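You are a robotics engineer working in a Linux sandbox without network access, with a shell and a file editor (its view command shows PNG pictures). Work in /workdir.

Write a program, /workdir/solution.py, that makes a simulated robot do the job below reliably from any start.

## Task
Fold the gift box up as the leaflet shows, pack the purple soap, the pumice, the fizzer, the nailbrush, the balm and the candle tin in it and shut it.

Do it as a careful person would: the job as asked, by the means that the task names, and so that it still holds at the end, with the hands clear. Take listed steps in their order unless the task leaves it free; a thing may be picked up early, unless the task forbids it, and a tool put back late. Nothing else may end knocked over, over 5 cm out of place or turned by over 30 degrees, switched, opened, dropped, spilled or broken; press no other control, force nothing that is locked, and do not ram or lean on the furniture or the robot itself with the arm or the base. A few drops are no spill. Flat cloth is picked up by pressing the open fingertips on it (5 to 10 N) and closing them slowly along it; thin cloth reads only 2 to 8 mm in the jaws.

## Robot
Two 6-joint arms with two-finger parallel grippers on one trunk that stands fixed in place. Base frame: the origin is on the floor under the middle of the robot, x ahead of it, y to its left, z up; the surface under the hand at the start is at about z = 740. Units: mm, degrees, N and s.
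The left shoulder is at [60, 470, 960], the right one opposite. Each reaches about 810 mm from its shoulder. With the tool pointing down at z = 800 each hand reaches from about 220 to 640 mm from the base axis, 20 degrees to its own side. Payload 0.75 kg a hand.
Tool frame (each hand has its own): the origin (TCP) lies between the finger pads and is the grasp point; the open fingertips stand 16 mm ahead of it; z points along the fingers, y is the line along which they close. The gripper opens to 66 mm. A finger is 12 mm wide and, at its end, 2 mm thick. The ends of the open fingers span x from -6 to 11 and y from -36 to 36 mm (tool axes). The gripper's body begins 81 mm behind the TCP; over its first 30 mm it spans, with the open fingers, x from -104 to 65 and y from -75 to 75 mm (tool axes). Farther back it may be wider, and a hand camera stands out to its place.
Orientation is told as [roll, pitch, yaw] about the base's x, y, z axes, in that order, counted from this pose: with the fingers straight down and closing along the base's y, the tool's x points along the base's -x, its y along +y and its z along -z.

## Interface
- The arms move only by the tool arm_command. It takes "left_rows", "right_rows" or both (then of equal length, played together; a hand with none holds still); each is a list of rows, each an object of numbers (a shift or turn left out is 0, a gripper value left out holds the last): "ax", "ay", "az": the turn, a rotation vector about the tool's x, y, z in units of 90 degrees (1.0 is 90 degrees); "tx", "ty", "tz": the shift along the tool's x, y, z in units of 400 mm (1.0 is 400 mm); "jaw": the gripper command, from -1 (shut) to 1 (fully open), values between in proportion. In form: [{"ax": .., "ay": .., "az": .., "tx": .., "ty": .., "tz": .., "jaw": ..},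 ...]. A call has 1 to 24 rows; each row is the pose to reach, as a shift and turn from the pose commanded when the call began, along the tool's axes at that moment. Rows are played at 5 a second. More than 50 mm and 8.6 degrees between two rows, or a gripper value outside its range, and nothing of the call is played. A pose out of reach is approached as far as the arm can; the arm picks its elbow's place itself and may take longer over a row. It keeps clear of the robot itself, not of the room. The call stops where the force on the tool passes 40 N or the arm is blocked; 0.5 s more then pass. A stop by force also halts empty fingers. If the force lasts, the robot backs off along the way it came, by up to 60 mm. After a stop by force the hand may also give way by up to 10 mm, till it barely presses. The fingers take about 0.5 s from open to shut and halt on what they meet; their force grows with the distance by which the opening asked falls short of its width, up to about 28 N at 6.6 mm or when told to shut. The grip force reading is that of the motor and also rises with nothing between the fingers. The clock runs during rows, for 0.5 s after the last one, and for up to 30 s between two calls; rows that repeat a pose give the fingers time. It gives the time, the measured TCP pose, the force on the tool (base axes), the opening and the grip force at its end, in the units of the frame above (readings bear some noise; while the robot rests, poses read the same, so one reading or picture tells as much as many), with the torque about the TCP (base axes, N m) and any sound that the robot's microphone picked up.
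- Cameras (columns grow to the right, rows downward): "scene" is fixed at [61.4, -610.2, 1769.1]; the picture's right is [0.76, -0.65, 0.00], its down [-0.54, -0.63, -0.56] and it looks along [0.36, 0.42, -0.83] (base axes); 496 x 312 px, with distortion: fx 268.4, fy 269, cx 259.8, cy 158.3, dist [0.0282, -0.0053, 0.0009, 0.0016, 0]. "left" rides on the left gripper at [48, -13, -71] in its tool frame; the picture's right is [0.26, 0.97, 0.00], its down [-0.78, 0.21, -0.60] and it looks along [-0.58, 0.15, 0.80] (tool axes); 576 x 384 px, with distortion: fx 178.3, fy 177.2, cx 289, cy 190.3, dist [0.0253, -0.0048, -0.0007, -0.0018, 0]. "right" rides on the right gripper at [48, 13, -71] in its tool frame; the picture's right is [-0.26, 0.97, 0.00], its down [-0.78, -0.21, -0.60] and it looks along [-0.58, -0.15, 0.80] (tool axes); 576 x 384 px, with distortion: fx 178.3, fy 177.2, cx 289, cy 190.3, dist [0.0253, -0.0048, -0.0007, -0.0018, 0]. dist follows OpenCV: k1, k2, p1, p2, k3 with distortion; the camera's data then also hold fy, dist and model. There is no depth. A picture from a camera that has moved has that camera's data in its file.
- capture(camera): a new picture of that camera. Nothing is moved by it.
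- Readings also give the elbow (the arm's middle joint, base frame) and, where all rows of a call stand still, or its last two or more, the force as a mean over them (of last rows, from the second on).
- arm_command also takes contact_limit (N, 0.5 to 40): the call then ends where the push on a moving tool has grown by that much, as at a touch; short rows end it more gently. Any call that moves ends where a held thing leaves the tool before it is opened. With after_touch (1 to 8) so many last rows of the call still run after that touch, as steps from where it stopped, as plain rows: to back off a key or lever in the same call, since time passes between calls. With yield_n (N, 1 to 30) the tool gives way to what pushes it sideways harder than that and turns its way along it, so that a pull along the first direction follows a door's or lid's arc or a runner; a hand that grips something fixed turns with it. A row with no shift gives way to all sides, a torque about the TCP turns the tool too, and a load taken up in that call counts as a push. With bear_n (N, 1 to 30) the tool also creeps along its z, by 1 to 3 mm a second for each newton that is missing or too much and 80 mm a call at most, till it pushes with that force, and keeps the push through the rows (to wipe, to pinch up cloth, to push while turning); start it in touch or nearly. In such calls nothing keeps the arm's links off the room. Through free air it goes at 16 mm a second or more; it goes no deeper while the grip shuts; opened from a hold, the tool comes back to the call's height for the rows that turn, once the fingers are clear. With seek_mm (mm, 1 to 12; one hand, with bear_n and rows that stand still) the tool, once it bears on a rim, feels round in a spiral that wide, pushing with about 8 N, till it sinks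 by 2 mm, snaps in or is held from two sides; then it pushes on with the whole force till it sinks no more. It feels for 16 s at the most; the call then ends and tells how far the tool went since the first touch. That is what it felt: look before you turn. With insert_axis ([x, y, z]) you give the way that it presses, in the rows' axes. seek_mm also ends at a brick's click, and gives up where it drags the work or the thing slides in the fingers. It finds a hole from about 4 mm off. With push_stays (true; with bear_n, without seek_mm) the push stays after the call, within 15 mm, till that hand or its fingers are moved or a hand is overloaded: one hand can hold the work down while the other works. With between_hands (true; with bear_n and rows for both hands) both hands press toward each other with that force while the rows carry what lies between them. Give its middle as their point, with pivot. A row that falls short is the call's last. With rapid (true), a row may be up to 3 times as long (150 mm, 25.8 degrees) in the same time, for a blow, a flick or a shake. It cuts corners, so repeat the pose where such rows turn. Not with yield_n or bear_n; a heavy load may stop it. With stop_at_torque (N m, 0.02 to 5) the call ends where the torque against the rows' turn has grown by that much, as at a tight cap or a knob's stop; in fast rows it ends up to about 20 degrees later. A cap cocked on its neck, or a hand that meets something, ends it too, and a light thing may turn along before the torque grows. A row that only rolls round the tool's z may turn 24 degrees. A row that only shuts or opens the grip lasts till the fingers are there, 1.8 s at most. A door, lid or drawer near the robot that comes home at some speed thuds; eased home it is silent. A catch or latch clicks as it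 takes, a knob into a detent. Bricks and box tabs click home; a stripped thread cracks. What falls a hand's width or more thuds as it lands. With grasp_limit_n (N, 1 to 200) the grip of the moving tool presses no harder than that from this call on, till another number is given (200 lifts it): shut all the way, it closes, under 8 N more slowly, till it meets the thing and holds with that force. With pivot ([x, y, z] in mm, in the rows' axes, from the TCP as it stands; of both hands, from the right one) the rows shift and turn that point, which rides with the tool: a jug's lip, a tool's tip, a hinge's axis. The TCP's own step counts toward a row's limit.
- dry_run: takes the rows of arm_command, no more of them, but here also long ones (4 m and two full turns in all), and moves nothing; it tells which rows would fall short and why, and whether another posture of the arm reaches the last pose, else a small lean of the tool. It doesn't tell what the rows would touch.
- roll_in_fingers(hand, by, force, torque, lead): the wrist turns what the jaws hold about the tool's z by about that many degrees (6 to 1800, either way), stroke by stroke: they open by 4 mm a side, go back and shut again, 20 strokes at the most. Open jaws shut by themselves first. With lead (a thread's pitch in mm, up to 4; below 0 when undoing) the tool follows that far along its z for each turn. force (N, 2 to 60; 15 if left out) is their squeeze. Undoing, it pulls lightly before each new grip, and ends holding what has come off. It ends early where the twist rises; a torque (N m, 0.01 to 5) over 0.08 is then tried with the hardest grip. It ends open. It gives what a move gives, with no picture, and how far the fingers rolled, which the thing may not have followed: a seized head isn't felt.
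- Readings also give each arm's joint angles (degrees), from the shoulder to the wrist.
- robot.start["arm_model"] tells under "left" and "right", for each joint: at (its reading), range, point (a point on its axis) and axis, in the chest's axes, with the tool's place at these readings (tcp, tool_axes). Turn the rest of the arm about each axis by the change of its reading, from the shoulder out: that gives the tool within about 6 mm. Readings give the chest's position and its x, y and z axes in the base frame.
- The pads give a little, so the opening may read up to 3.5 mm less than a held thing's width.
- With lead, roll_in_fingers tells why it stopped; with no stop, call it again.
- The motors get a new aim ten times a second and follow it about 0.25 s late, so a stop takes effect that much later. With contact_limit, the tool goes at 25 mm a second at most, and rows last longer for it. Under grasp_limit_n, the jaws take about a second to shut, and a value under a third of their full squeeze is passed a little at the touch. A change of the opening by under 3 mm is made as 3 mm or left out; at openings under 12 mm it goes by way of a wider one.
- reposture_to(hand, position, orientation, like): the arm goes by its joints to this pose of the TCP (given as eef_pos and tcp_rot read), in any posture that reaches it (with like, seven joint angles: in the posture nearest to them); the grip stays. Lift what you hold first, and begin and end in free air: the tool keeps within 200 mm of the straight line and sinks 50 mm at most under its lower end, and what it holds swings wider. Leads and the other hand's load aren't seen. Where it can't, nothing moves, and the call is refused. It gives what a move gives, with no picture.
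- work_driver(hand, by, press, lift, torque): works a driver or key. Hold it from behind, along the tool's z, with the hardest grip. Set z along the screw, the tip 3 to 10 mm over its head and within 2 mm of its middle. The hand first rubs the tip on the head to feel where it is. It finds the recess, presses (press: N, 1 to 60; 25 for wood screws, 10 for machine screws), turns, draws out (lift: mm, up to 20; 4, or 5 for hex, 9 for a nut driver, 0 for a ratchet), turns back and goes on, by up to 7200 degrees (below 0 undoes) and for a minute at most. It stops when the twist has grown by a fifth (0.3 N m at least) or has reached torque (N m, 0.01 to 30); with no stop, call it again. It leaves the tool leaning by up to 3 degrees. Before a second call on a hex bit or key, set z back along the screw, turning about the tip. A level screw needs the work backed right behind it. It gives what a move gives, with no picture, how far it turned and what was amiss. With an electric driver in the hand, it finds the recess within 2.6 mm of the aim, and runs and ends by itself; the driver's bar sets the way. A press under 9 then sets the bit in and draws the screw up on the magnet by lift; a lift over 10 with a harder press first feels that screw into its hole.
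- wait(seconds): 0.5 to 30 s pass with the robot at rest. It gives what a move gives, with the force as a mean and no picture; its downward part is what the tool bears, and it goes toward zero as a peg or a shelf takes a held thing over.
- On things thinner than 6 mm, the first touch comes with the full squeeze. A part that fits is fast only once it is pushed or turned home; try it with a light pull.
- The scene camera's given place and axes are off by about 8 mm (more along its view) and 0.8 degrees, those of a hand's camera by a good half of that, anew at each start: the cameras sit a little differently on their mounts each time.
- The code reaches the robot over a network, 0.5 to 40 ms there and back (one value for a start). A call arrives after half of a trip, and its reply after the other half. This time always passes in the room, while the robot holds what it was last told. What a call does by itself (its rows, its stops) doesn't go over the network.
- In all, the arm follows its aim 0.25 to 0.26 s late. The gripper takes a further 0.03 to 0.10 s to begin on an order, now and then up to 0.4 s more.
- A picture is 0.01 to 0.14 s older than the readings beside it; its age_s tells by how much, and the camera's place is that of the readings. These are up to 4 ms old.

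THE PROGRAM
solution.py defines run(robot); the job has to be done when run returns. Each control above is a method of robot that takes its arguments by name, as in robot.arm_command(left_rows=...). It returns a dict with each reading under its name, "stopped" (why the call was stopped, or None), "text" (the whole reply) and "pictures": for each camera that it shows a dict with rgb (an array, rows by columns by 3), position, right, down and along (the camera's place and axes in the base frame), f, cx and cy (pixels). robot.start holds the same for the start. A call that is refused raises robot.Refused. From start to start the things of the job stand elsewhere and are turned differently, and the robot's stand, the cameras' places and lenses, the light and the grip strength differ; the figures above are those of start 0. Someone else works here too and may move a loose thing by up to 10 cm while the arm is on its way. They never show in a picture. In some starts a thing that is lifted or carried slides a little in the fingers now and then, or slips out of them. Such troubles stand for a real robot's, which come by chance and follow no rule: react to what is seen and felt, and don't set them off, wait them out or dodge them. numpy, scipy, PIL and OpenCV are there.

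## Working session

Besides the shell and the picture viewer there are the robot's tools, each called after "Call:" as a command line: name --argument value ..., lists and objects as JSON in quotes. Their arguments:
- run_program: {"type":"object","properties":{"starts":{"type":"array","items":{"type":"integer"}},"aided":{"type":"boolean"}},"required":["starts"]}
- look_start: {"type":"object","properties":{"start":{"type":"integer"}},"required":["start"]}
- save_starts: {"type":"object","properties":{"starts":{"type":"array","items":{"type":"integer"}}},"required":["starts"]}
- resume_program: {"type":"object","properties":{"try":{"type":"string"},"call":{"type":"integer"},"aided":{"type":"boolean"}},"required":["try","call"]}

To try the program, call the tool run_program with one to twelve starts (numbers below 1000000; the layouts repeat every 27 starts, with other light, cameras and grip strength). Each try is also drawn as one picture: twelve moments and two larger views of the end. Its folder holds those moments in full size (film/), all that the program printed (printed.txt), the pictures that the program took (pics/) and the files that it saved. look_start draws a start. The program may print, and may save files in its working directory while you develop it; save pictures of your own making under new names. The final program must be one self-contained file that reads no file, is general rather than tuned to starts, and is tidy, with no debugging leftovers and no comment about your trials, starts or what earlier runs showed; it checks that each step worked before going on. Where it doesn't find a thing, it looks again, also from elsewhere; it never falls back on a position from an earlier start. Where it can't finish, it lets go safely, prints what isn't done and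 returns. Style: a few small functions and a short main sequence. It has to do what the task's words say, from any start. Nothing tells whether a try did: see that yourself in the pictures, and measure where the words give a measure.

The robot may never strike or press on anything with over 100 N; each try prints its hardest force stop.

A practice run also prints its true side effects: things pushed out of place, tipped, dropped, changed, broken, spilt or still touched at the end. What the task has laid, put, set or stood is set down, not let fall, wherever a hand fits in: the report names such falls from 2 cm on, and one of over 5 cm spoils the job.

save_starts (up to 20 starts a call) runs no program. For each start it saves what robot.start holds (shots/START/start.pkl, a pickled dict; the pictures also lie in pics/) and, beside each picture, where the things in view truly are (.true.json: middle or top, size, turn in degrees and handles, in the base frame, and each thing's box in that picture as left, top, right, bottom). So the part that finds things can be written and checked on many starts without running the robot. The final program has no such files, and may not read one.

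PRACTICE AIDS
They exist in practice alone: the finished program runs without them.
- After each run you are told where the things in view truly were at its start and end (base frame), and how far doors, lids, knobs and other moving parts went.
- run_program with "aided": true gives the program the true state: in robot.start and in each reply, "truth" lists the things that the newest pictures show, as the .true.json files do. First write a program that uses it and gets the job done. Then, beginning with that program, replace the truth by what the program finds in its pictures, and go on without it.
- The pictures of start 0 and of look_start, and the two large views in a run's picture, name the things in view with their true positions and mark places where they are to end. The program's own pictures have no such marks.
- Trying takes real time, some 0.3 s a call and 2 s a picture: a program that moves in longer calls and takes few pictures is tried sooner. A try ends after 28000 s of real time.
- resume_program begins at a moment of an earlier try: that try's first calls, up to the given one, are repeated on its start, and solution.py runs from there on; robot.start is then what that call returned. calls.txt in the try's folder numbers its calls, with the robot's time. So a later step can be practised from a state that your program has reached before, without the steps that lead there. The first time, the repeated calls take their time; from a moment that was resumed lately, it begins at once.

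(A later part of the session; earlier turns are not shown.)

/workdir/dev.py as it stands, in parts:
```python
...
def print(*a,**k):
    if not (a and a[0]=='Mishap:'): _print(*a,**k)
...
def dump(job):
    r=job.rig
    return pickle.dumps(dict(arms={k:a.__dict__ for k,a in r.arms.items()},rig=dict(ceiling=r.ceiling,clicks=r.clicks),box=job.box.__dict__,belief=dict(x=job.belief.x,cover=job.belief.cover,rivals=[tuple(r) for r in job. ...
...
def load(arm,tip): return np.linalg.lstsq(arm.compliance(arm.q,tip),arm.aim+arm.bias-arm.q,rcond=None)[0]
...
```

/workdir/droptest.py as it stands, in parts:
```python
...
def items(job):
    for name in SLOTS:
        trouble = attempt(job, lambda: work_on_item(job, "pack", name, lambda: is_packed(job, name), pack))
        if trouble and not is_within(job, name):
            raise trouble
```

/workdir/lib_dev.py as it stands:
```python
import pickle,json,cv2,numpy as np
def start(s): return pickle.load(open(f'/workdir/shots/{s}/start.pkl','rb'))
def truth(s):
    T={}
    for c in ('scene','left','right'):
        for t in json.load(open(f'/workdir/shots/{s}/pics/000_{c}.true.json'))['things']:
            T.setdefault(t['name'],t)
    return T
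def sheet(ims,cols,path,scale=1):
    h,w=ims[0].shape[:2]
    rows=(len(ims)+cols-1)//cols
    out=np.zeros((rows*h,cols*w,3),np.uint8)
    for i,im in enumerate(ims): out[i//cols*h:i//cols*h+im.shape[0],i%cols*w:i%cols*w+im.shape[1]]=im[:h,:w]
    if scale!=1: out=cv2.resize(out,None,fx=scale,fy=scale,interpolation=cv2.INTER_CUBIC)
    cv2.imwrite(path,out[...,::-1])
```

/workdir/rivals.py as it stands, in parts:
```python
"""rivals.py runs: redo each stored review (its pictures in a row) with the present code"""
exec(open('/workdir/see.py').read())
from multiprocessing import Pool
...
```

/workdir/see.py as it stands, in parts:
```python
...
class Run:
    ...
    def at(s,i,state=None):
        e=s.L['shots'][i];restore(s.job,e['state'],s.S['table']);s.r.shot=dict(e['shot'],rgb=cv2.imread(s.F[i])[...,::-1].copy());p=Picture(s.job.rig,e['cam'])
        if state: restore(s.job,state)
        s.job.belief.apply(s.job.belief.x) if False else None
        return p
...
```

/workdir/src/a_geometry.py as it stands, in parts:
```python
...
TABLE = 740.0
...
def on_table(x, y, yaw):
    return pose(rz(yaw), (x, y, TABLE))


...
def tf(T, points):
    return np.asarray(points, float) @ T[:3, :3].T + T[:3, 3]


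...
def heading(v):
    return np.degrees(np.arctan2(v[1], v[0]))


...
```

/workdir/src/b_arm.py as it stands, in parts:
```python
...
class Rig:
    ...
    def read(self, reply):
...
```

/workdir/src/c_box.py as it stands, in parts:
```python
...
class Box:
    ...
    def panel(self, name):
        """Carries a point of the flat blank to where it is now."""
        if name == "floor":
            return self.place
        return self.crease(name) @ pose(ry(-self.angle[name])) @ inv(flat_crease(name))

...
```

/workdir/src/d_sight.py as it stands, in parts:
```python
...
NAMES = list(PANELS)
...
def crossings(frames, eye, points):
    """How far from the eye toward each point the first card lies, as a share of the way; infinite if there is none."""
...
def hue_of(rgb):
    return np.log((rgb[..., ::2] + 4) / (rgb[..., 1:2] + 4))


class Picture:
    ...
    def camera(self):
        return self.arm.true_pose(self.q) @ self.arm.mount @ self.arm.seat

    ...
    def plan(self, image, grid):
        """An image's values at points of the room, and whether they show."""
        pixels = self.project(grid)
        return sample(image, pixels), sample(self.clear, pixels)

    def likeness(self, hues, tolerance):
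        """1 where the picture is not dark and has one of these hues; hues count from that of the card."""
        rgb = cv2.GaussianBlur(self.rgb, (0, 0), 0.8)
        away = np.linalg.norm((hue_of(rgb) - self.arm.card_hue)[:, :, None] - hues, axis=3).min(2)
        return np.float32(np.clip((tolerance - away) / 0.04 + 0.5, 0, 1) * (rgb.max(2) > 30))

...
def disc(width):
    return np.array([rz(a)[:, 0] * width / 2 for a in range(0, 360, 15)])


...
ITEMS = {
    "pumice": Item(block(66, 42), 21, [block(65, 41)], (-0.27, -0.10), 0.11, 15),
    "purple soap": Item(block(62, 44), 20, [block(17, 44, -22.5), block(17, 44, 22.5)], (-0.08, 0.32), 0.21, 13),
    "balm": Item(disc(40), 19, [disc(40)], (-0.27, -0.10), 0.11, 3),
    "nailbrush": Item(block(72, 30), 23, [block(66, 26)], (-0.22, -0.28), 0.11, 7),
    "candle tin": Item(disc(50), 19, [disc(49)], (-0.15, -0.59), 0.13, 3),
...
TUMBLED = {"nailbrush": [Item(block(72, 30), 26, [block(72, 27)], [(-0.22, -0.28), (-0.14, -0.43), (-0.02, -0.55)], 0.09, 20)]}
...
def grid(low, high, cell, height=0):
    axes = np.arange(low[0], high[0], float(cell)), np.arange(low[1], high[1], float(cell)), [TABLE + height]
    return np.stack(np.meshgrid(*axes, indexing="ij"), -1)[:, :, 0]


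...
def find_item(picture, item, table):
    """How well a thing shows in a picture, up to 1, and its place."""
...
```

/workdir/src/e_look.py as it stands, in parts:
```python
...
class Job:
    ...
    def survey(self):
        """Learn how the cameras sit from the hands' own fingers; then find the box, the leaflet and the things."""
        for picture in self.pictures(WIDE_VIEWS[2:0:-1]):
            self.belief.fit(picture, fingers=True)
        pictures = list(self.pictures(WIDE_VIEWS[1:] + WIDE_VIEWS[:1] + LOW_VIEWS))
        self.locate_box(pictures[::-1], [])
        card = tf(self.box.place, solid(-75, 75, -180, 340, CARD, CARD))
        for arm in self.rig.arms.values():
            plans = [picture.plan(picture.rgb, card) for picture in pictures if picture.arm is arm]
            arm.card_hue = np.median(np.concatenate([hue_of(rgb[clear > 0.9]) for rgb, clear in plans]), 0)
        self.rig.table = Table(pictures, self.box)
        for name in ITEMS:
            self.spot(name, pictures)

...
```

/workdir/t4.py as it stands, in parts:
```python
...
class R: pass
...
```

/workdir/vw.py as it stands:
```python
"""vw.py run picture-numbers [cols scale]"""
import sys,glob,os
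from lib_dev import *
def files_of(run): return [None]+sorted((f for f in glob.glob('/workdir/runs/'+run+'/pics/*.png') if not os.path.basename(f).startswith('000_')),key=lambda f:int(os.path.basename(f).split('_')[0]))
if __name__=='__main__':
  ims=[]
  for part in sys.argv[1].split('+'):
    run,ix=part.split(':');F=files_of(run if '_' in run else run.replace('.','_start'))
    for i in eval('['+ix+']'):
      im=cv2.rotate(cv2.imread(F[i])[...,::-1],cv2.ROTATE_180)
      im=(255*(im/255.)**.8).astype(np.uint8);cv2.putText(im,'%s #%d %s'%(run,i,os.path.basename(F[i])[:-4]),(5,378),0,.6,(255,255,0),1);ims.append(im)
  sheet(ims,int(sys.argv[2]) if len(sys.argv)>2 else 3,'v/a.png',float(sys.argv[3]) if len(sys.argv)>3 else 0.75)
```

View /workdir/v/a.png

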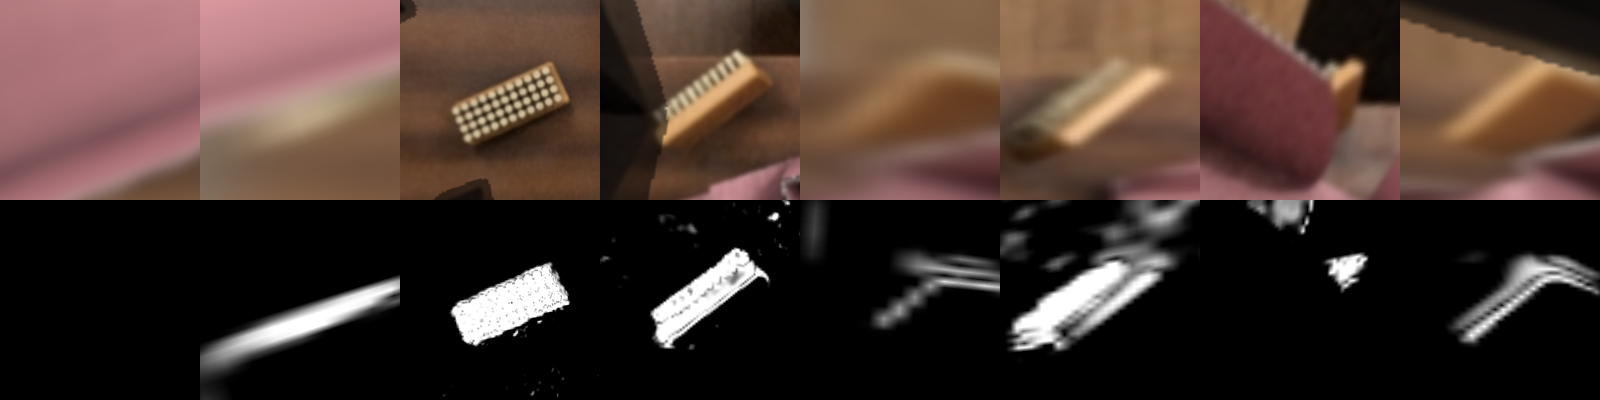

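```bash
cd /workdir; cat src/b_arm.py; ls runs | awk -F_ '{print $1}' | uniq -c | tail -22 | tr '\n' ' '
```

```text
# ---------------------------------------------------------------- the arms

SIGN = {"left": -1, "right": 1}
OTHER = {"left": "right", "right": "left"}
UPPER_ARM, FOREARM, HAND = np.array([59.55, 0, 300]), 300.0, 199.75
LOW, HIGH = np.array([-173, -102, 22, -173, -103, -173]), np.array([173, 69, 176, 173, 124, 173])
STIFFNESS = np.array([1.1, 4.2, 4.3, 1.0, 3.5, 0.6])        # N m a degree
SAG = np.array([0, 0.14, 0.11, 0.3, 0.3, 0])                # degrees a N m of weight
PLAY = np.array([0.1, 0.05, 0.2, 0.18, 0.22, 0.12])         # degrees lost to friction
PLAY_LOADED = np.array([0, 0.09, 0.06, 0, 0, 0])            # more of it for each N m
FLEX = np.array([0, 0, 0.3, -0.3, -0.2, 0])                 # degrees a N m that the motors do not see
PARKED = np.array([12, -14, 108])                           # shoulder and elbow, out of the way
OPEN = 66.0


def shoulder(side):
    return np.array([60, -470.0 * SIGN[side], 960])


def chain(side, q):
    """The tool's pose, and a point on each joint's axis with that axis."""
    s, root = SIGN[side], shoulder(side)
    R1 = rz(s * q[0])
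    elbow = root + R1 @ ry(q[1]) @ UPPER_ARM
    R3 = R1 @ ry(q[1] + q[2])
    wrist = elbow + R3[:, 2] * FOREARM
    R4 = R3 @ rz(s * q[3])
    R6 = R4 @ ry(q[4]) @ rz(s * q[5])
    axes = [[0, 0, s], R1[:, 1], R1[:, 1], s * R3[:, 2], R4[:, 1], s * R6[:, 2]]
    return pose(R6, wrist + R6[:, 2] * HAND), np.array([root, root, elbow, wrist, wrist, wrist]), np.array(axes)


def fk(side, q):
    return chain(side, q)[0]


def ik(side, T):
    """Joint angles with the elbow up; an arm that is too short comes out stretched."""
    s, w = SIGN[side], T[:3, 3] - T[:3, 2] * HAND - shoulder(side)
    upper, kink = np.linalg.norm(UPPER_ARM), heading(UPPER_ARM[[2, 0]])
    d = min(np.linalg.norm(w), upper + FOREARM - 1e-6)
    rise = np.degrees(np.arccos((upper ** 2 + d ** 2 - FOREARM ** 2) / (2 * upper * d)))
    q1 = heading([w[2], np.hypot(w[0], w[1])]) - rise - kink
    q2 = 180 + kink - np.degrees(np.arccos((upper ** 2 + FOREARM ** 2 - d ** 2) / (2 * upper * FOREARM)))
    M = (rz(heading(w)) @ ry(q1 + q2)).T @ T[:3, :3]
    q4 = np.degrees(np.arccos(np.clip(M[2, 2], -1, 1)))
    return np.array([s * heading(w), q1, q2, s * heading(M[:2, 2]), q4, s * heading([-M[2, 0], M[2, 1]])])


def gravity(side, q):
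    """The torque of the arm's own weight in each joint."""
    T, points, axes = chain(side, q)
    masses = [(2, 0.8, (points[1] + 2 * points[2]) / 3), (3, 0.75, (points[2] + points[3]) / 2),
              (6, 1.0, points[3] + 95 * T[:3, 2] - 15 * T[:3, 0])]
    torque = np.zeros(6)
    for n, mass, centre in masses:
        d = centre - points[:n]
        torque[:n] += mass * 9.81e-3 * (axes[:n, 1] * d[:, 0] - axes[:n, 0] * d[:, 1])
    return torque


def fingertip(finger=0, width=0.0):
    """The end of the +y or -y finger, or the point between the two, in the tool's frame."""
    return np.array([3.4, finger * (width / 2 + 0.5), 16])


def tool_at(point, R, tip=fingertip()):
    return pose(R, np.asarray(point, float) - R @ tip)


def solid(*corners):
    grids = [np.linspace(a, b, int((b - a) / 14) + 2) for a, b in zip(corners[::2], corners[1::2])]
    return np.array(list(itertools.product(*grids)))


GRIPPER_BODY = np.concatenate([solid(-22, 22, -75, 75, -94, -74), solid(-33, 33, -75, 75, -99, -94),
                               solid(-113, -38, -23, 23, -128, -100), solid(22, 64, -25, 25, -92, -66),
                               solid(-32, 32, -30, 30, -225, -130)[::2]])
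FINGER = np.concatenate([solid(-2, 8, 0, 2, 14, 16), solid(-14, 18, 3, 13, -12, -11), solid(-26, 27, 6, 25, -60, -38)])


def hand_points(width):
    finger = FINGER + [0, width / 2, 0]
    return np.concatenate([GRIPPER_BODY, finger, finger * [1, -1, 1]])


class Trouble(Exception):
    """A step could not be carried through."""


class NoRoom(Trouble):
    """No hand can do a step where its object now lies."""


class Arm:
    """One soft arm: what it reads, what it was told, and how that differs from where it is."""

    def __init__(self, side):
        self.side = side
        self.offset, self.flex, self.mount = np.zeros(6), FLEX, np.eye(4)
        self.way = np.zeros(6)
        self.jaw, self.load = OPEN, np.zeros((0, 3))

    def resting(self):
        """The command that holds the arm where it is: about what the robot puts in force at a stop."""
        return fk(self.side, self.q - SAG * gravity(self.side, self.q))

    def rebase(self):
        self.told, self.adrift = self.resting(), True
        self.aim, self.bias, self.way = self.q, np.zeros(6), np.zeros(6)

    def true_pose(self, q):
        return fk(self.side, q + self.offset + self.flex * gravity(self.side, q))

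    def now(self):
        return self.true_pose(self.q)

    def goal(self):
        return self.true_pose(self.aim)

    def lag(self):
        """How far the hand stays above its goal: a few mm mean that it rests on something."""
        return (self.now() - self.goal())[2, 3]

    def joints_for(self, T):
        q = ik(self.side, T)
        return q - self.offset - self.flex * gravity(self.side, q)

    def reaches(self, T):
        q = self.joints_for(T)
        return (q > LOW).all() and (q < HIGH).all()

    def solve(self, T):
        if not self.reaches(T):
            raise NoRoom("out of the %s arm's reach" % self.side)
        return self.joints_for(T)

    def compliance(self, q, tip):
        """How far each joint gives for a force that the tip exerts."""
        T, points, axes = chain(self.side, q)
        return np.cross(axes, (tf(T, tip) - points) / 1e3) / STIFFNESS[:, None]

    def pressing(self, T, force):
        """Where the hand would go, were nothing there, when told to press at this pose."""
        q = ik(self.side, T)
        return fk(self.side, q + self.compliance(q, fingertip()) @ force)

    def line(self, stations, step=12, tip=fingertip()):
        """Rows (joint angles and their lead) along straight lines through poses or (pose, force) pairs."""
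        A, lead, rows = self.goal(), self.bias, []
        for station in stations:
            B, force = station if isinstance(station, tuple) else (station, ZERO)
            new_lead = self.compliance(self.solve(B), tip) @ force
            d = untwist(inv(A) @ B)
            n = int(max(np.linalg.norm(d[:3]) / step, np.linalg.norm(d[3:]) / 4, abs(new_lead - lead).max() / 1.2)) + 1
            rows += [np.r_[self.solve(between(A, B, k / n)), lead + (new_lead - lead) * k / n] for k in range(1, n + 1)]
            A, lead = B, new_lead
        return rows

    def swing(self, postures):
        """Rows that lead by the joints through these postures."""
        rows = []
        for a, b in zip([self.aim] + postures, postures):
            qs = np.linspace(a, b, 40)
            poses = [fk(self.side, q) for q in qs]
            steps = np.array([untwist(inv(A) @ B) for A, B in zip(poses, poses[1:])])
            pace = np.maximum(np.linalg.norm(steps[:, :3], axis=1) / 42, np.linalg.norm(steps[:, 3:], axis=1) / 7.4)
            time = np.r_[0, np.cumsum(pace + 1e-9)]
            for t in np.linspace(0, time[-1], int(time[-1] + 0.99) + 1)[1:]:
                rows.append(np.r_[a + (b - a) * np.interp(t, time, np.linspace(0, 1, 40)), np.zeros(6)])
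        return rows

    def command(self):
        weight = gravity(self.side, self.aim)
        return fk(self.side, self.aim + self.bias - SAG * weight + self.way * (PLAY + PLAY_LOADED * abs(weight)))

    def commands(self, rows):
        """The poses to order so that the arm, sagging and sticking as it does, follows the rows."""
        poses, pace = [], 0
        for row in rows:
            change = np.where(abs(row[:6] - self.aim) > 0.01, row[:6] - self.aim, row[6:] - self.bias)
            way = np.where(abs(change) > 0.01, np.sign(change), self.way)
            turning = (way != self.way)[1:3]
            poses += poses[-1:] * 2 * int((turning & (pace > 0.3)).any())
            self.way, pace = way, abs(change[1:3])
            if turning.any():
                poses.append(self.command())
            self.aim, self.bias = row[:6], row[6:]
            poses.append(self.command())
        return poses or [self.told]


def camera_pose(shot):
    return pose(np.array([shot["right"], shot["down"], shot["along"]]).T, shot["position"])


class Rig:
    """The two arms."""

    def __init__(self, robot):
        self.robot = robot
        self.arms = {side: Arm(side) for side in SIGN}
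        self.table, self.ceiling, self.clicks = None, 110, 0
        self.read(robot.start)
        for side, arm in self.arms.items():
            arm.rebase()
            arm.seat = inv(arm.measured) @ camera_pose(robot.start["pictures"][side])

    def read(self, reply):
        for side, arm in self.arms.items():
            R = Rotation.from_euler("xyz", reply[side + "_tcp_rot"], degrees=True).as_matrix() @ DOWN
            arm.measured = pose(R, reply[side + "_eef_pos"])
            q = np.delete(reply[side + "_joint angles"], 2)
            arm.q = q + np.clip(ik(side, arm.measured) - q, -0.2, 0.2)
            arm.width, arm.squeeze = reply[side + "_width"], reply[side + "_finger_force"]
            if arm.width < 10:
                arm.load = arm.load[:0]
        self.clicks += sum(heard.count("click") for heard in re.findall("heard:.*", reply.get("text", "")))
        self.reply = reply

    def order(self, control, **arguments):
        """Use one of the robot's controls; gives why it was refused or stopped, if it was."""
        try:
            self.read(control(**arguments))
        except self.robot.Refused as refusal:
            return "refused: %s" % refusal
        return self.reply["stopped"]

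    def jump(self, side, q):
        """Order a posture outright, instead of by rows."""
        arm = self.arms[side]
        before, arm.aim = arm.aim, q
        T = arm.command()
        turn = Rotation.from_matrix(T[:3, :3] @ DOWN).as_euler("xyz", degrees=True)
        if self.order(self.robot.reposture_to, hand=side, position=T[:3, 3].tolist(), orientation=turn.tolist(), like=np.insert(q, 2, 0).tolist()):
            arm.aim = before
        else:
            arm.told, arm.adrift = T, False

    def anchor(self):
        """Rows count from the commanded pose, which no reading tells: where that is in doubt, name it anew, in free air."""
        for side, arm in self.arms.items():
            if arm.adrift or np.linalg.norm((arm.now() - arm.goal())[:3, 3]) > 5:
                self.jump(side, arm.aim)

    def move(self, jaw=None, limit=None, **paths):
        """Play the rows of one arm or of both together; a list of jaw widths is spread over the rows."""
        orders = {side: self.arms[side].commands(rows) for side, rows in paths.items()}
        first, count = 0, max(map(len, orders.values()), default=0)
        loaded = [arm for arm in self.arms.values() if len(arm.load)]
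        while first < count:
            call = {"grasp_limit_n": limit} if limit else {}
            for side, poses in orders.items():
                arm, rows = self.arms[side], []
                widths = np.atleast_1d((jaw or {}).get(side, arm.jaw))
                for k in range(first, min(first + 24, count)):
                    T = poses[min(k, len(poses) - 1)]
                    step = untwist(inv(arm.told) @ T) / np.repeat([400, 90], 3)
                    arm.jaw = float(np.interp(k + 1, np.linspace(0, count, len(widths)), widths))
                    rows.append(dict(zip(("tx", "ty", "tz", "ax", "ay", "az"), step.tolist()), jaw=arm.jaw / 33 - 1))
                arm.told, call[side + "_rows"] = T, rows
            stop = self.order(self.robot.arm_command, **call) or ("a move fell short" if "short" in self.reply["text"] else "")
            slip = re.search(r"row (\d+).*held thing left", stop)
            if stop and not (slip and all(len(arm.load) for arm in loaded)):
                for arm in self.arms.values():
                    arm.rebase()
                raise (NoRoom if "fell short" in stop else Trouble)(stop)
            first += int(slip[1]) if slip else 24
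            for side, arm in self.arms.items() if slip else ():
                note("slip", side)
                arm.told, arm.adrift, count = arm.resting(), True, max(count, first + 1)
                orders.setdefault(side, [arm.command()])

    def follow(self, side, stations, step=12, tip=fingertip(), jaw=None, limit=None):
        self.move(jaw=None if jaw is None else {side: jaw}, limit=limit,
                  **{side: self.arms[side].line(stations, step, tip)})

    def land(self, side, T, tip, press, jaw=None):
        """Come down on the card and press; gives how much higher than thought it lies."""
        self.follow(side, [raised(T, 10), T, (T, down(10))], 12, tip, jaw, limit=200)
        level = np.clip(tf(self.arms[side].now(), tip)[2] - tf(T, tip)[2], -6, 6)
        self.follow(side, [(raised(T, level), down(press)) if press else raised(T, level + 1)], 12, tip)
        return level

    def put_down(self, side):
        """Lower what the hand carries till it rests on something, and let go of it."""
        arm = self.arms[side]
        height, T, arm.load = tf(arm.goal(), arm.load)[:, 2].min() - TABLE, arm.goal(), arm.load[:0]
        for left in np.r_[np.arange(height - 12, 6, -9), 3, -4]:
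            self.follow(side, [raised(T, left - height)], 6)
            if arm.lag() > 4:
                break
        note("set", side, left, "short %.1f w %.1f" % (arm.lag(), arm.width))
        rest = raised(arm.goal(), max(0, arm.lag() - 1))
        self.follow(side, [rest] * 4, jaw=[min(OPEN, arm.width + 9)])
        self.follow(side, [raised(rest, 25)], 8)

    def wait(self, seconds):
        self.read(self.robot.wait(seconds=seconds))

    def lift(self, side, T, least=0):
        """How far a hand that is low must go up to have its fingertips over the box, as far as it can."""
        lack = TABLE + self.ceiling - tf(T, fingertip())[2]
        return max((h for h in np.linspace(0, max(lack, least), 6) if lack > 5 and self.arms[side].reaches(raised(T, h))), default=0)

    def rise(self):
        """Lift the hands that are low straight up, side by side."""
        most = max(self.lift(side, arm.goal()) for side, arm in self.arms.items())
        self.move(**{side: arm.line([raised(arm.goal(), min(10, h)), raised(arm.goal(), h)], 35)
                     for side, arm in self.arms.items() for h in [self.lift(side, arm.goal(), most)] if h})

    def free(self):
        """After a mishap: put down what is carried, open up, and back each low hand out, the way it points or otherwise."""
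        for side, arm in sorted(self.arms.items(), key=lambda item: -item[1].width):
            if arm.goal()[2, 3] > TABLE + self.ceiling + 30 and not len(arm.load):
                continue
            for way in (lambda T: T @ pose(p=(0, 0, -60)), lambda T: raised(T, 60), lambda T: pose(p=(-20, -50 * SIGN[side], 30)) @ T):
                try:
                    if len(arm.load):
                        self.put_down(side)
                    else:
                        self.follow(side, [raised(arm.goal(), 3)] * 4, jaw=[OPEN if arm.width > 1 else 0])
                    self.follow(side, [way(arm.goal())], 15)
                    break
                except Trouble:
                    note("free", side, sys.exc_info()[1])
                    continue
            else:
                self.jump(side, arm.joints_for(raised(arm.goal(), 60)))

    def is_clear(self, paths):
        """Whether two hands can follow these rows without coming lower or nearer to anything than they must."""
        swept = []
        for side, rows in paths.items():
            arm = self.arms[side]
            points = np.array([tf(arm.true_pose(row[:6]), hand_points(OPEN)[::2]) for row in [arm.aim, *rows]])
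            room = np.minimum(points[..., 2].min(1) - TABLE - self.ceiling, self.gap(points).min(1) - 40)
            if room.min() < min(0, room[0], room[-1]) - 6:
                return False
            swept.append(points.reshape(-1, 3))
        return np.isinf(cKDTree(swept[0]).query(swept[1], distance_upper_bound=60)[0]).all()

    def gap(self, points):
        return self.table.gap(points) if self.table else np.full(points.shape[:-1], 100)

    def travel(self, jaw=None, **goals):
        """Bring hands to poses from above, if need be by way of their own sides; a hand with no goal is parked."""
        self.rise()
        self.anchor()
        tops = {side: raised(T, self.lift(side, T)) for side, T in goals.items()}
        ends = {side: arm.solve(tops[side]) if side in goals else np.r_[PARKED, arm.aim[3:]] for side, arm in self.arms.items()}
        if not self.is_clear({side: arm.swing([ends[side]]) for side, arm in self.arms.items()}):
            self.move(**{side: arm.swing([np.r_[PARKED, arm.aim[3:]], np.r_[PARKED, ends[side][3:]]])
                         for side, arm in self.arms.items()})
        self.move(jaw=jaw, limit=200, **{side: arm.swing([ends[side]]) for side, arm in self.arms.items()})
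        self.anchor()
        self.move(**{side: self.arms[side].line([T], 30) for side, T in goals.items() if tops[side][2, 3] > T[2, 3]})


# ---------------------------------------------------------------- choosing postures


def natural_turns(side, point, tilts=(0, 12, 24, 36)):
    """Ways to point the fingers at a spot from above, each with what it costs."""
    az = heading(np.asarray(point) - shoulder(side))
    return [(rz(az + swing) @ ry(-tilt) @ DOWN @ rz(roll), 0.2 * tilt) for tilt in tilts
            for swing in ((-30, 0, 30, 60 * SIGN[side]) if tilt else (0,)) for roll in range(-165, 180, 30)]


def straddling(az, lean=0, tilt=0, flip=1):
    """Fingers down and closing along that heading; the hand leans that way, and the `flip` finger is behind."""
    return rz(az + 90) @ rx(lean) @ ry(-tilt) @ DOWN @ rz(0 if flip > 0 else 180)


def slack(rig, side, poses, width, floor):
    """About how many mm are left, on a way through poses, to the joints' ends, the robot's body, the leaflet and a floor."""
    arm, room, last = rig.arms[side], 30, None
    for T in poses:
        room = min(room, 603 - np.linalg.norm(T[:3, 3] - T[:3, 2] * HAND - shoulder(side)))
        if room < 0:
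            break
        q, body = ik(side, T) - arm.offset, tf(T, GRIPPER_BODY)
        hand = tf(fk(side, q), hand_points(width))
        room = min(room, 3 * (HIGH - 1 - q).min(), 3 * (q - LOW - 1)[[3, 5]].min(), 2 * (q[4] - 10),
                   np.maximum(hand[:, 0] - 181, hand[:, 2] - 840).min(), body[:, 2].min() - TABLE - floor,
                   rig.gap(body).min() - 10, 30 if last is None else 170 - abs(q - last).max())
        last = q
    return room


def ranked(rig, side, options):
    """The options (poses, cost, jaw width, floor, result) that the hand can take, the roomiest first."""
    rated = [(slack(rig, side, poses, width, floor), cost, poses, width, result) for poses, cost, width, floor, result in options]
    return sorted((r for r in rated if r[0] > 3), key=lambda r: r[1] - r[0])


def choose(rig, options):
    """The hand and the result of the roomiest option; `options` lists them for a hand."""
    best = [(r[0] - r[1], side, r[4]) for side in SIGN for r in ranked(rig, side, options(side))[:1]]
    if not best:
        raise NoRoom("no hand gets there")
    note("score", [(round(b[0]), b[1]) for b in best])
    return max(best, key=lambda b: b[0])[1:]


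def choose_pair(rig, work, hold):
    """The working hand and the results of one option for each hand that keep well apart."""
    best = (-np.inf, -1)
    for side in SIGN:
        lists = [[(room, cost, np.concatenate([tf(T, hand_points(width)) for T in poses]), result)
                  for room, cost, poses, width, result in ranked(rig, hand, options(hand))]
                 for hand, options in ((side, work), (OTHER[side], hold))]
        for start in lists[0][:12:3] if lists[1] else []:
            picks = [start, None]
            for k in (1, 0, 1):
                room, cost, points, _ = picks[1 - k]
                tree = cKDTree(points)
                gaps = [tree.query(r[2], distance_upper_bound=52)[0].min() - 22 for r in lists[k]]
                scores = [min(gap, room, r[0]) + 0.3 * (min(gap, 30) + room + r[0]) - cost - r[1] - 99 * (gap < 0)
                          for gap, r in zip(gaps, lists[k])]
                picks[k] = lists[k][int(np.argmax(scores))]
            best = max(best, (max(scores), gaps[int(np.argmax(scores))], side, picks), key=lambda b: b[0])
    if best[1] < 0:
        raise NoRoom("the two hands find no room")
    note("%s gap %.0f room %.0f %.0f" % (best[2], best[1], best[3][0][0], best[3][1][0]))
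    return best[2], best[3][0][3], best[3][1][3]
      1 071       1 072      10 073      12 074       1 075      12 076       1 077       1 078       1 079      12 080       1 081      12 082       1 083       1 084       1 085       1 086       1 087      12 088       3 089       1 090       1 091      12 092 
```

```bash
cd /workdir; for n in 073 074 076 080 082 089 092; do echo -n "$n: $(ls runs/${n}_start*/log.pkl 2>/dev/null | wc -l); "; done; echo; cat > /tmp/gather.py <<'E'
import sys,glob
sys.path.insert(0,'/workdir')
exec(open('/workdir/see.py').read())
out=[]
for d in sorted(glob.glob('/workdir/runs/0[789]*_start*/log.pkl')):
    run=d.split('/')[-2]
    if int(run[:3])<73: continue
    try: R=Run(run.replace('_start','.'))
    except Exception as e: continue
    hues=None
    for i,e in R.L['shots'].items():
        if not e['things'] or i not in R.F: continue
        try: p=R.at(i)
        except Exception as ex: continue
        if not hasattr(p.arm,'card_hue') or 'card_hue' not in pickle.loads(e['state'])['arms'][e['cam']]: continue
        eye=p.camera()[:3,3]
        for name,it in ITEMS.items():
            t=e['things'].get(name)
            if not t or name not in e['fresh']: continue
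            if t['centre'][2]>775: continue
            c=np.array([*t['centre'][:2],TABLE+it.height])
            if np.linalg.norm(c-eye)>1.6*(eye-c)[2]: continue
            rgb,clear=p.plan(p.rgb,np.concatenate([c+disc(d) for d in (10,40,70)]))
            if clear.mean()<.9: continue
            fr=np.array([R.job.box.panel(n) for n in NAMES])
            hid=(crossings(fr,eye,c+disc(40))<1).mean()
            out.append(dict(run=run,i=i,name=name,t=t,hid=hid,dist=np.linalg.norm(c-eye)))
pickle.dump(out,open('/tmp/cases.pkl','wb'))
import collections
print(collections.Counter((o['name'],o['t']['tilt']>20) for o in out if o['hid']==0))
print(len({o['run'] for o in out}))
E
time python3 /tmp/gather.py
```

```text
073: 10; 074: 12; 076: 0; 080: 12; 082: 12; 089: 3; 092: 12; 
Counter()
0
real	0m3.916s
user	0m2.886s
sys	0m0.644s
```

```bash
cd /workdir; cat vw.py | head -20; sed -i 's/ or i not in R.F//' /tmp/gather.py; time python3 /tmp/gather.py
```

```text
"""vw.py run picture-numbers [cols scale]"""
import sys,glob,os
from lib_dev import *
def files_of(run): return [None]+sorted((f for f in glob.glob('/workdir/runs/'+run+'/pics/*.png') if not os.path.basename(f).startswith('000_')),key=lambda f:int(os.path.basename(f).split('_')[0]))
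if __name__=='__main__':
  ims=[]
  for part in sys.argv[1].split('+'):
    run,ix=part.split(':');F=files_of(run if '_' in run else run.replace('.','_start'))
    for i in eval('['+ix+']'):
      im=cv2.rotate(cv2.imread(F[i])[...,::-1],cv2.ROTATE_180)
      im=(255*(im/255.)**.8).astype(np.uint8);cv2.putText(im,'%s #%d %s'%(run,i,os.path.basename(F[i])[:-4]),(5,378),0,.6,(255,255,0),1);ims.append(im)
  sheet(ims,int(sys.argv[2]) if len(sys.argv)>2 else 3,'v/a.png',float(sys.argv[3]) if len(sys.argv)>3 else 0.75)
Counter({('pumice', False): 525, ('nailbrush', False): 474, ('balm', False): 444, ('purple soap', False): 411, ('fizzer', False): 373, ('candle tin', False): 371, ('purple soap', True): 10, ('balm', True): 8, ('nailbrush', True): 3})
67
real	2m25.192s
user	2m9.525s
sys	0m5.437s
```

```bash
cd /workdir; cat > /tmp/ev.py <<'E'
import sys,glob
sys.path.insert(0,'/workdir')
exec(open('/workdir/see.py').read())
cv2.setNumThreads(1)
tag,part=sys.argv[1],int(sys.argv[2])
cases=[o for o in pickle.load(open('/tmp/cases.pkl','rb')) if o['hid']==0]
runs=sorted({o['run'] for o in cases})[part::2]
if len(sys.argv)>3: cases=[o for o in cases if o['name'] in sys.argv[3].split(',')]
out=[]
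for run in runs:
    R=Run(run.replace('_start','.'));last=None
    for o in [o for o in cases if o['run']==run]:
        if last!=o['i']: p=R.at(o['i']);last=o['i']
        it=ITEMS[o['name']]
        res=[find_item(p,x,R.job.rig.table) for x in [it,*TUMBLED.get(o['name'],[])]]
        s,pl=max(res,key=lambda r:r[0])
        err=np.linalg.norm(pl[:2,3]-o['t']['centre'][:2])
        c=np.r_[pl[:2,3] if err<25 else o['t']['centre'][:2],TABLE+it.height]
        T=on_table(*c[:2],heading(pl[:3,0]) if err<25 else o['t']['yaw'])
        pts=np.concatenate([tf(T,pa.mean(0)+(pa-pa.mean(0))*f+[0,0,it.height]) for pa in it.patches for f in (.2,.4,.6)])
        rgb,_=p.plan(p.rgb,pts)
        out.append(dict(o,score=s,err=err,pl=pl,rgb=np.median(rgb,0),hue=np.median(hue_of(rgb),0)-p.arm.card_hue))
pickle.dump(out,open('/tmp/ev_%s_%d.pkl'%(tag,part),'wb'))
E
cat > /tmp/evs.py <<'E'
import pickle,sys,numpy as np
np.set_printoptions(precision=2,suppress=True,linewidth=200)
A=sum((pickle.load(open('/tmp/ev_%s_%d.pkl'%(sys.argv[1],k),'rb')) for k in (0,1)),[])
for name in sorted({o['name'] for o in A}):
    B=[o for o in A if o['name']==name and o['t']['tilt']<20]
    s=np.array([o['score']*(o['err']<25) for o in B]);h=np.array([o['hue'] for o in B]);m=np.array([o['rgb'].max() for o in B])
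    print('%-12s n%d pct1,5,25,50 %s <.55:%d <.42:%d wrong>.55:%d clipped %d (of them <.55: %d) hue r %s b %s'%(name,len(B),np.percentile(s,[1,5,25,50]),(s<.55).sum(),(s<.42).sum(),sum(o['score']>.55 and o['err']>=25 for o in B),(m>245).sum(),((m>245)&(s<.55)).sum(),np.percentile(h[:,0],[2,50,98]),np.percentile(h[:,1],[2,50,98])))
print('tumbled',[(o['name'][:4],o['t']['tilt'],round(float(o['score']*(o['err']<25)),2)) for o in A if o['t']['tilt']>=20])
E
export OMP_NUM_THREADS=1 OPENBLAS_NUM_THREADS=1; time (python3 /tmp/ev.py old 0 & python3 /tmp/ev.py old 1; wait); python3 /tmp/evs.py old
```

```text
balm         n444 pct1,5,25,50 [0.   0.   0.6  0.68] <.55:74 <.42:68 wrong>.55:4 clipped 61 (of them <.55: 16) hue r [-0.33 -0.29  0.04] b [-0.1  -0.07  0.01]
candle tin   n371 pct1,5,25,50 [0.   0.   0.   0.75] <.55:132 <.42:126 wrong>.55:2 clipped 34 (of them <.55: 16) hue r [-0.24 -0.16  0.04] b [-0.59 -0.55  0.02]
fizzer       n373 pct1,5,25,50 [0.   0.   0.   0.82] <.55:120 <.42:115 wrong>.55:0 clipped 35 (of them <.55: 3) hue r [-0.6  -0.58  0.05] b [-0.37  0.15  0.17]
nailbrush    n474 pct1,5,25,50 [0.   0.   0.05 0.75] <.55:144 <.42:135 wrong>.55:2 clipped 7 (of them <.55: 7) hue r [-0.25 -0.23  0.04] b [-0.36 -0.24  0.02]
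pumice       n525 pct1,5,25,50 [0.   0.   0.63 0.75] <.55:102 <.42:77 wrong>.55:3 clipped 2 (of them <.55: 2) hue r [-0.29 -0.27  0.05] b [-0.1  -0.09  0.01]
purple soap  n411 pct1,5,25,50 [0.   0.   0.6  0.77] <.55:91 <.42:78 wrong>.55:0 clipped 5 (of them <.55: 3) hue r [-0.15 -0.09  0.04] b [-0.11  0.31  0.34]
tumbled [('balm', 35, 0.66), ('balm', 35, 0.61), ('balm', 35, 0.64), ('balm', 35, 0.0), ('balm', 35, 0.62), ('balm', 35, 0.57), ('balm', 35, 0.59), ('balm', 35, 0.0), ('nail', 110, 0.65), ('nail', 110, 0.52), ('purp', 180, 0.0), ('purp', 180, 0.0), ('purp', 180, 0.0), ('purp', 180, 0.0), ('purp', 180, 0.0), ('purp', 180, 0.29), ('purp', 180, 0.0), ('purp', 180, 0.0), ('purp', 180, 0.0), ('purp', 180, 0.0), ('nail', 110, 0.47)]
real	1m59.816s
user	3m45.398s
sys	0m2.981s
```

```bash
cd /workdir; cat > /tmp/evl.py <<'E'
import pickle,sys,numpy as np,collections
np.set_printoptions(precision=2,suppress=True,linewidth=200)
A=sum((pickle.load(open('/tmp/ev_%s_%d.pkl'%(sys.argv[1],k),'rb')) for k in (0,1)),[])
print([(o['run'],o['i'],o['t']['centre']) for o in A if o['t']['tilt']>150])
B=[o for o in A if o['score']*(o['err']<25)<.55 and np.linalg.norm(o['hue'])>.12 and o['t']['tilt']<20]
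print(len(B), collections.Counter(o['name'] for o in B))
pickle.dump(B,open('/tmp/bad.pkl','wb'))
E
python3 /tmp/evl.py old; cat > /tmp/show.py <<'E'
import sys
sys.path.insert(0,'/workdir')
exec(open('/workdir/see.py').read())
B=pickle.load(open('/tmp/bad.pkl','rb'))
B=eval(sys.argv[1])
ims=[];Rs={}
for o in B:
    if o['run'] not in Rs: Rs={o['run']:Run(o['run'].replace('_start','.'))}
    R=Rs[o['run']];p=R.at(o['i']);it=ITEMS[o['name']]
    c=np.array([*o['t']['centre'][:2],TABLE+it.height])
    g=grid(c-60,c+60,1,it.height)
    a,cl=p.plan(p.rgb,g);b,_=p.plan(p.likeness(it.hue,it.tolerance),g)
    a=np.uint8(a*(0.5+0.5*cl[...,None]))[:120,:120].copy();b=np.uint8(np.dstack([b]*3)*160)[:120,:120].copy()
    cv2.putText(b,'%s %d'%(o['run'].replace('_start','.'),o['i']),(1,10),0,.38,(255,255,0),1)
    cv2.putText(b,'%s %.2f e%.0f'%(o['name'][:4],o['score'],o['err']),(1,116),0,.38,(255,255,0),1)
    ims.append(np.hstack([a,b]))
while len(ims)%7: ims.append(ims[0]*0)
cv2.imwrite('v/a.png',np.vstack([np.hstack(ims[k:k+7]) for k in range(0,len(ims),7)])[...,::-1])
E
python3 /tmp/show.py "B[::max(1,len(B)//56)][:63]"
```

```text
[('085_start314', 9, [348.0, 164.0, 750.0]), ('085_start314', 10, [348.0, 164.0, 750.0]), ('085_start314', 11, [355.0, 489.0, 750.0]), ('085_start314', 13, [355.0, 489.0, 750.0]), ('085_start314', 14, [356.0, 492.0, 750.0]), ('085_start314', 15, [356.0, 492.0, 750.0]), ('085_start314', 17, [386.0, 48.0, 753.0]), ('085_start314', 19, [386.0, 48.0, 753.0]), ('085_start314', 30, [386.0, 48.0, 753.0]), ('085_start314', 31, [386.0, 48.0, 753.0])]
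253 Counter({'nailbrush': 53, 'pumice': 52, 'candle tin': 44, 'fizzer': 39, 'purple soap': 37, 'balm': 28})
```

View /workdir/v/a.png

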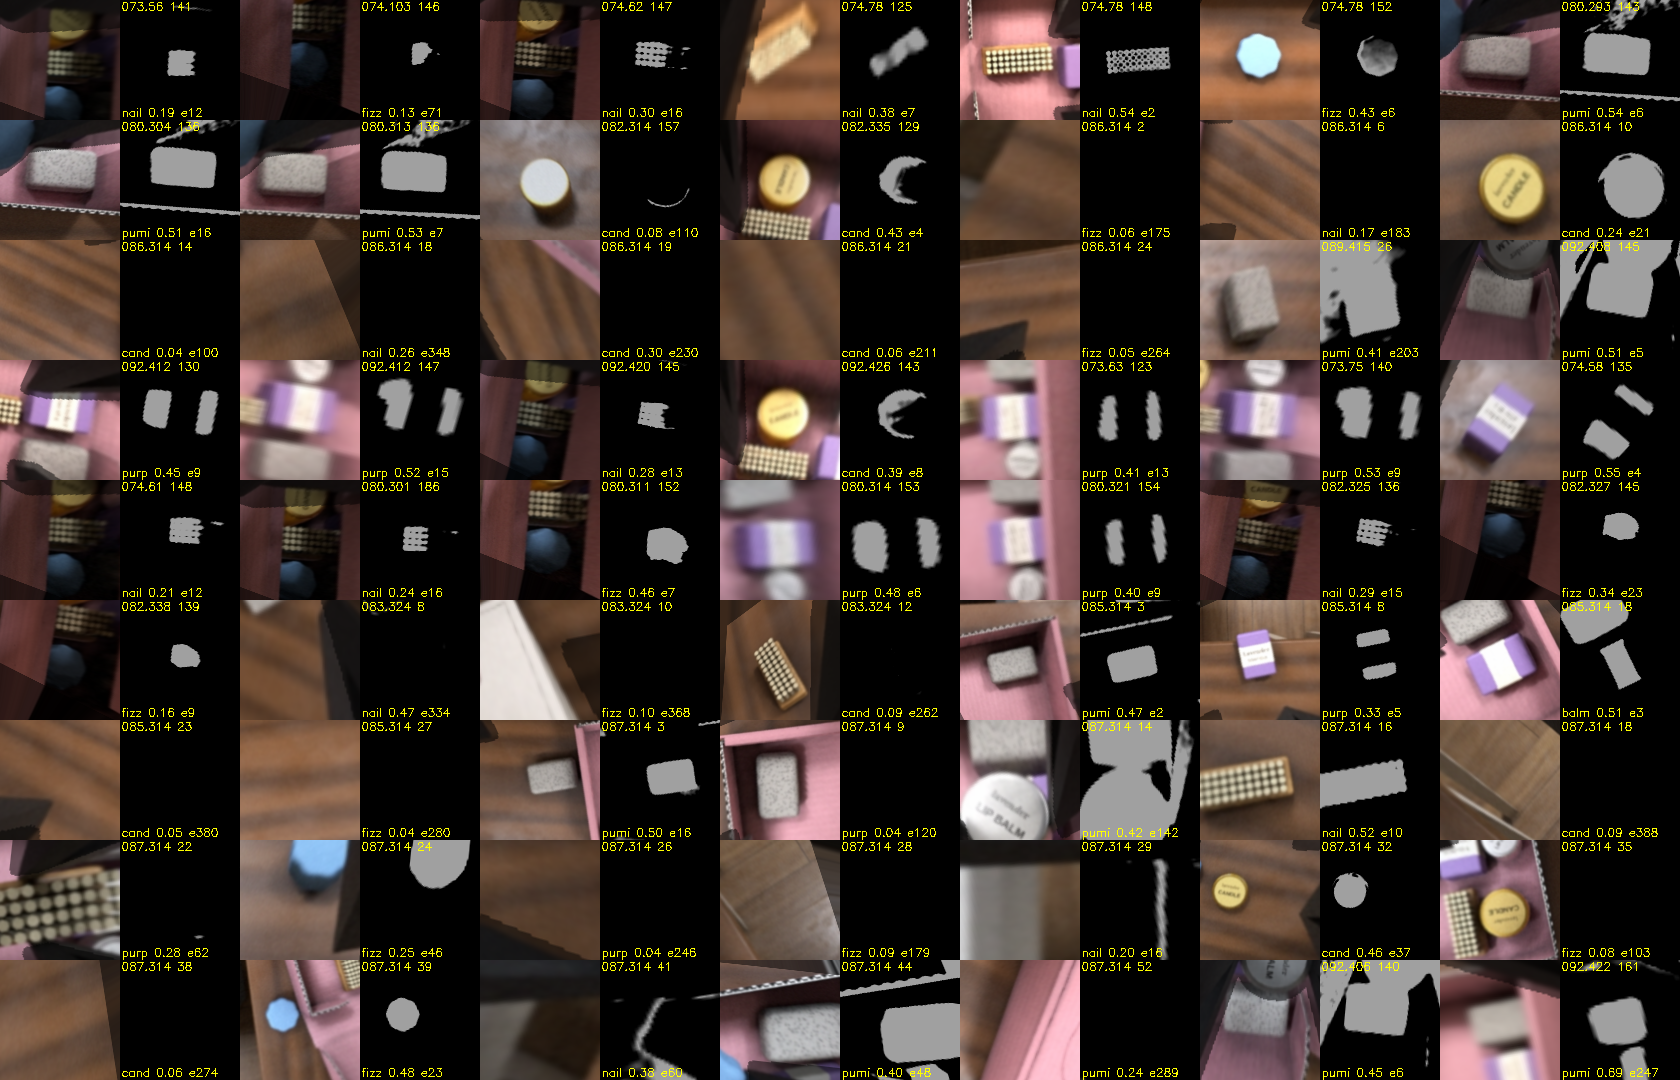

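```bash
cd /workdir; cat > /tmp/d3.py <<'E'
import sys
sys.path.insert(0,'/workdir')
exec(open('/workdir/see.py').read())
np.set_printoptions(precision=2)
A=[o for o in pickle.load(open('/tmp/cases.pkl','rb')) if o['name']=='nailbrush' and o['t']['tilt']>20]
print([(o['run'],o['i'],o['t']['tilt'],o['hid']) for o in A])
R=Run('092.422')
for i in (150,158,161):
    p=R.at(i)
    T=on_table(282,-160,123)
    pts=np.array([[tf(T,(x,y,26)) for x in range(-10,25,5)] for y in range(-26,34,4)])
    rgb,cl=p.plan(p.rgb,pts)
    print(i);print(np.c_[np.arange(-26,34,4),np.median(hue_of(rgb),1)-p.arm.card_hue,np.median(rgb,1)[:,0]].T)
E
python3 /tmp/d3.py
```

```text
[('080_start314', 164, 110, np.float64(0.0)), ('080_start314', 166, 110, np.float64(1.0)), ('080_start314', 168, 110, np.float64(0.0)), ('092_start422', 150, 110, np.float64(0.0)), ('092_start422', 160, 110, np.float64(1.0))]
150Traceback (most recent call last):
  File "/tmp/d3.py", line 13, in <module>
    print(i);print(np.c_[np.arange(-26,34,4),np.median(hue_of(rgb),1)-p.arm.card_hue,np.median(rgb,1)[:,0]].T)
             ~~~~~^^^^^^^^^^^^^^^^^^^^^^^^^^^^^^^^^^^^^^^^^^^^^^^^^^^^^^^^^^^^^^^^^^^^^^^^^^^^^^^^^^^^^^^^^^^^
  File "<string>", line 13, in print
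ValueError: The truth value of an array with more than one element is ambiguous. Use a.any() or a.all()
```

```bash
cd /workdir; sed -i 's/print(i);print(np/print(i,np/' /tmp/d3.py; python3 /tmp/d3.py | tail -12
```

```text
150 [[-26.   -22.   -18.   -14.   -10.    -6.    -2.     2.     6.    10.    14.    18.    22.    26.    30.  ]
 [  0.04   0.09   0.11   0.16   0.05  -0.1   -0.12  -0.18  -0.25  -0.19  -0.04  -0.02  -0.04  -0.05  -0.07]
 [ -0.38  -0.42  -0.53  -0.64  -0.58  -0.4   -0.36  -0.31  -0.23  -0.25  -0.3   -0.3   -0.29  -0.26  -0.25]
 [ 63.99  57.12  83.07  95.93 137.62 221.43 223.32 183.83 173.13 142.28  98.06 103.98 109.97 117.1  101.72]]
158 [[-26.   -22.   -18.   -14.   -10.    -6.    -2.     2.     6.    10.    14.    18.    22.    26.    30.  ]
 [ -0.02  -0.01  -0.01  -0.1   -0.15  -0.15  -0.13  -0.15  -0.2   -0.22  -0.19  -0.11  -0.08  -0.06  -0.07]
 [ -0.23  -0.26  -0.32  -0.31  -0.28  -0.29  -0.34  -0.35  -0.28  -0.26  -0.28  -0.32  -0.34  -0.34  -0.35]
 [104.62 104.7  123.95 179.23 234.09 236.85 197.62 165.57 170.18 172.47 155.34 143.82 145.2  143.41 141.67]]
161 [[-26.   -22.   -18.   -14.   -10.    -6.    -2.     2.     6.    10.    14.    18.    22.    26.    30.  ]
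 [  0.15   0.15   0.15   0.14   0.09   0.01  -0.06  -0.08  -0.07  -0.04  -0.04  -0.04  -0.05  -0.05  -0.05]
 [ -0.57  -0.57  -0.58  -0.59  -0.57  -0.49  -0.42  -0.37  -0.36  -0.35  -0.35  -0.36  -0.35  -0.36  -0.37]
 [108.44 111.86 114.9  121.32 138.49 168.45 198.23 202.53 178.22 155.75 147.15 146.48 146.99 147.06 146.25]]
```

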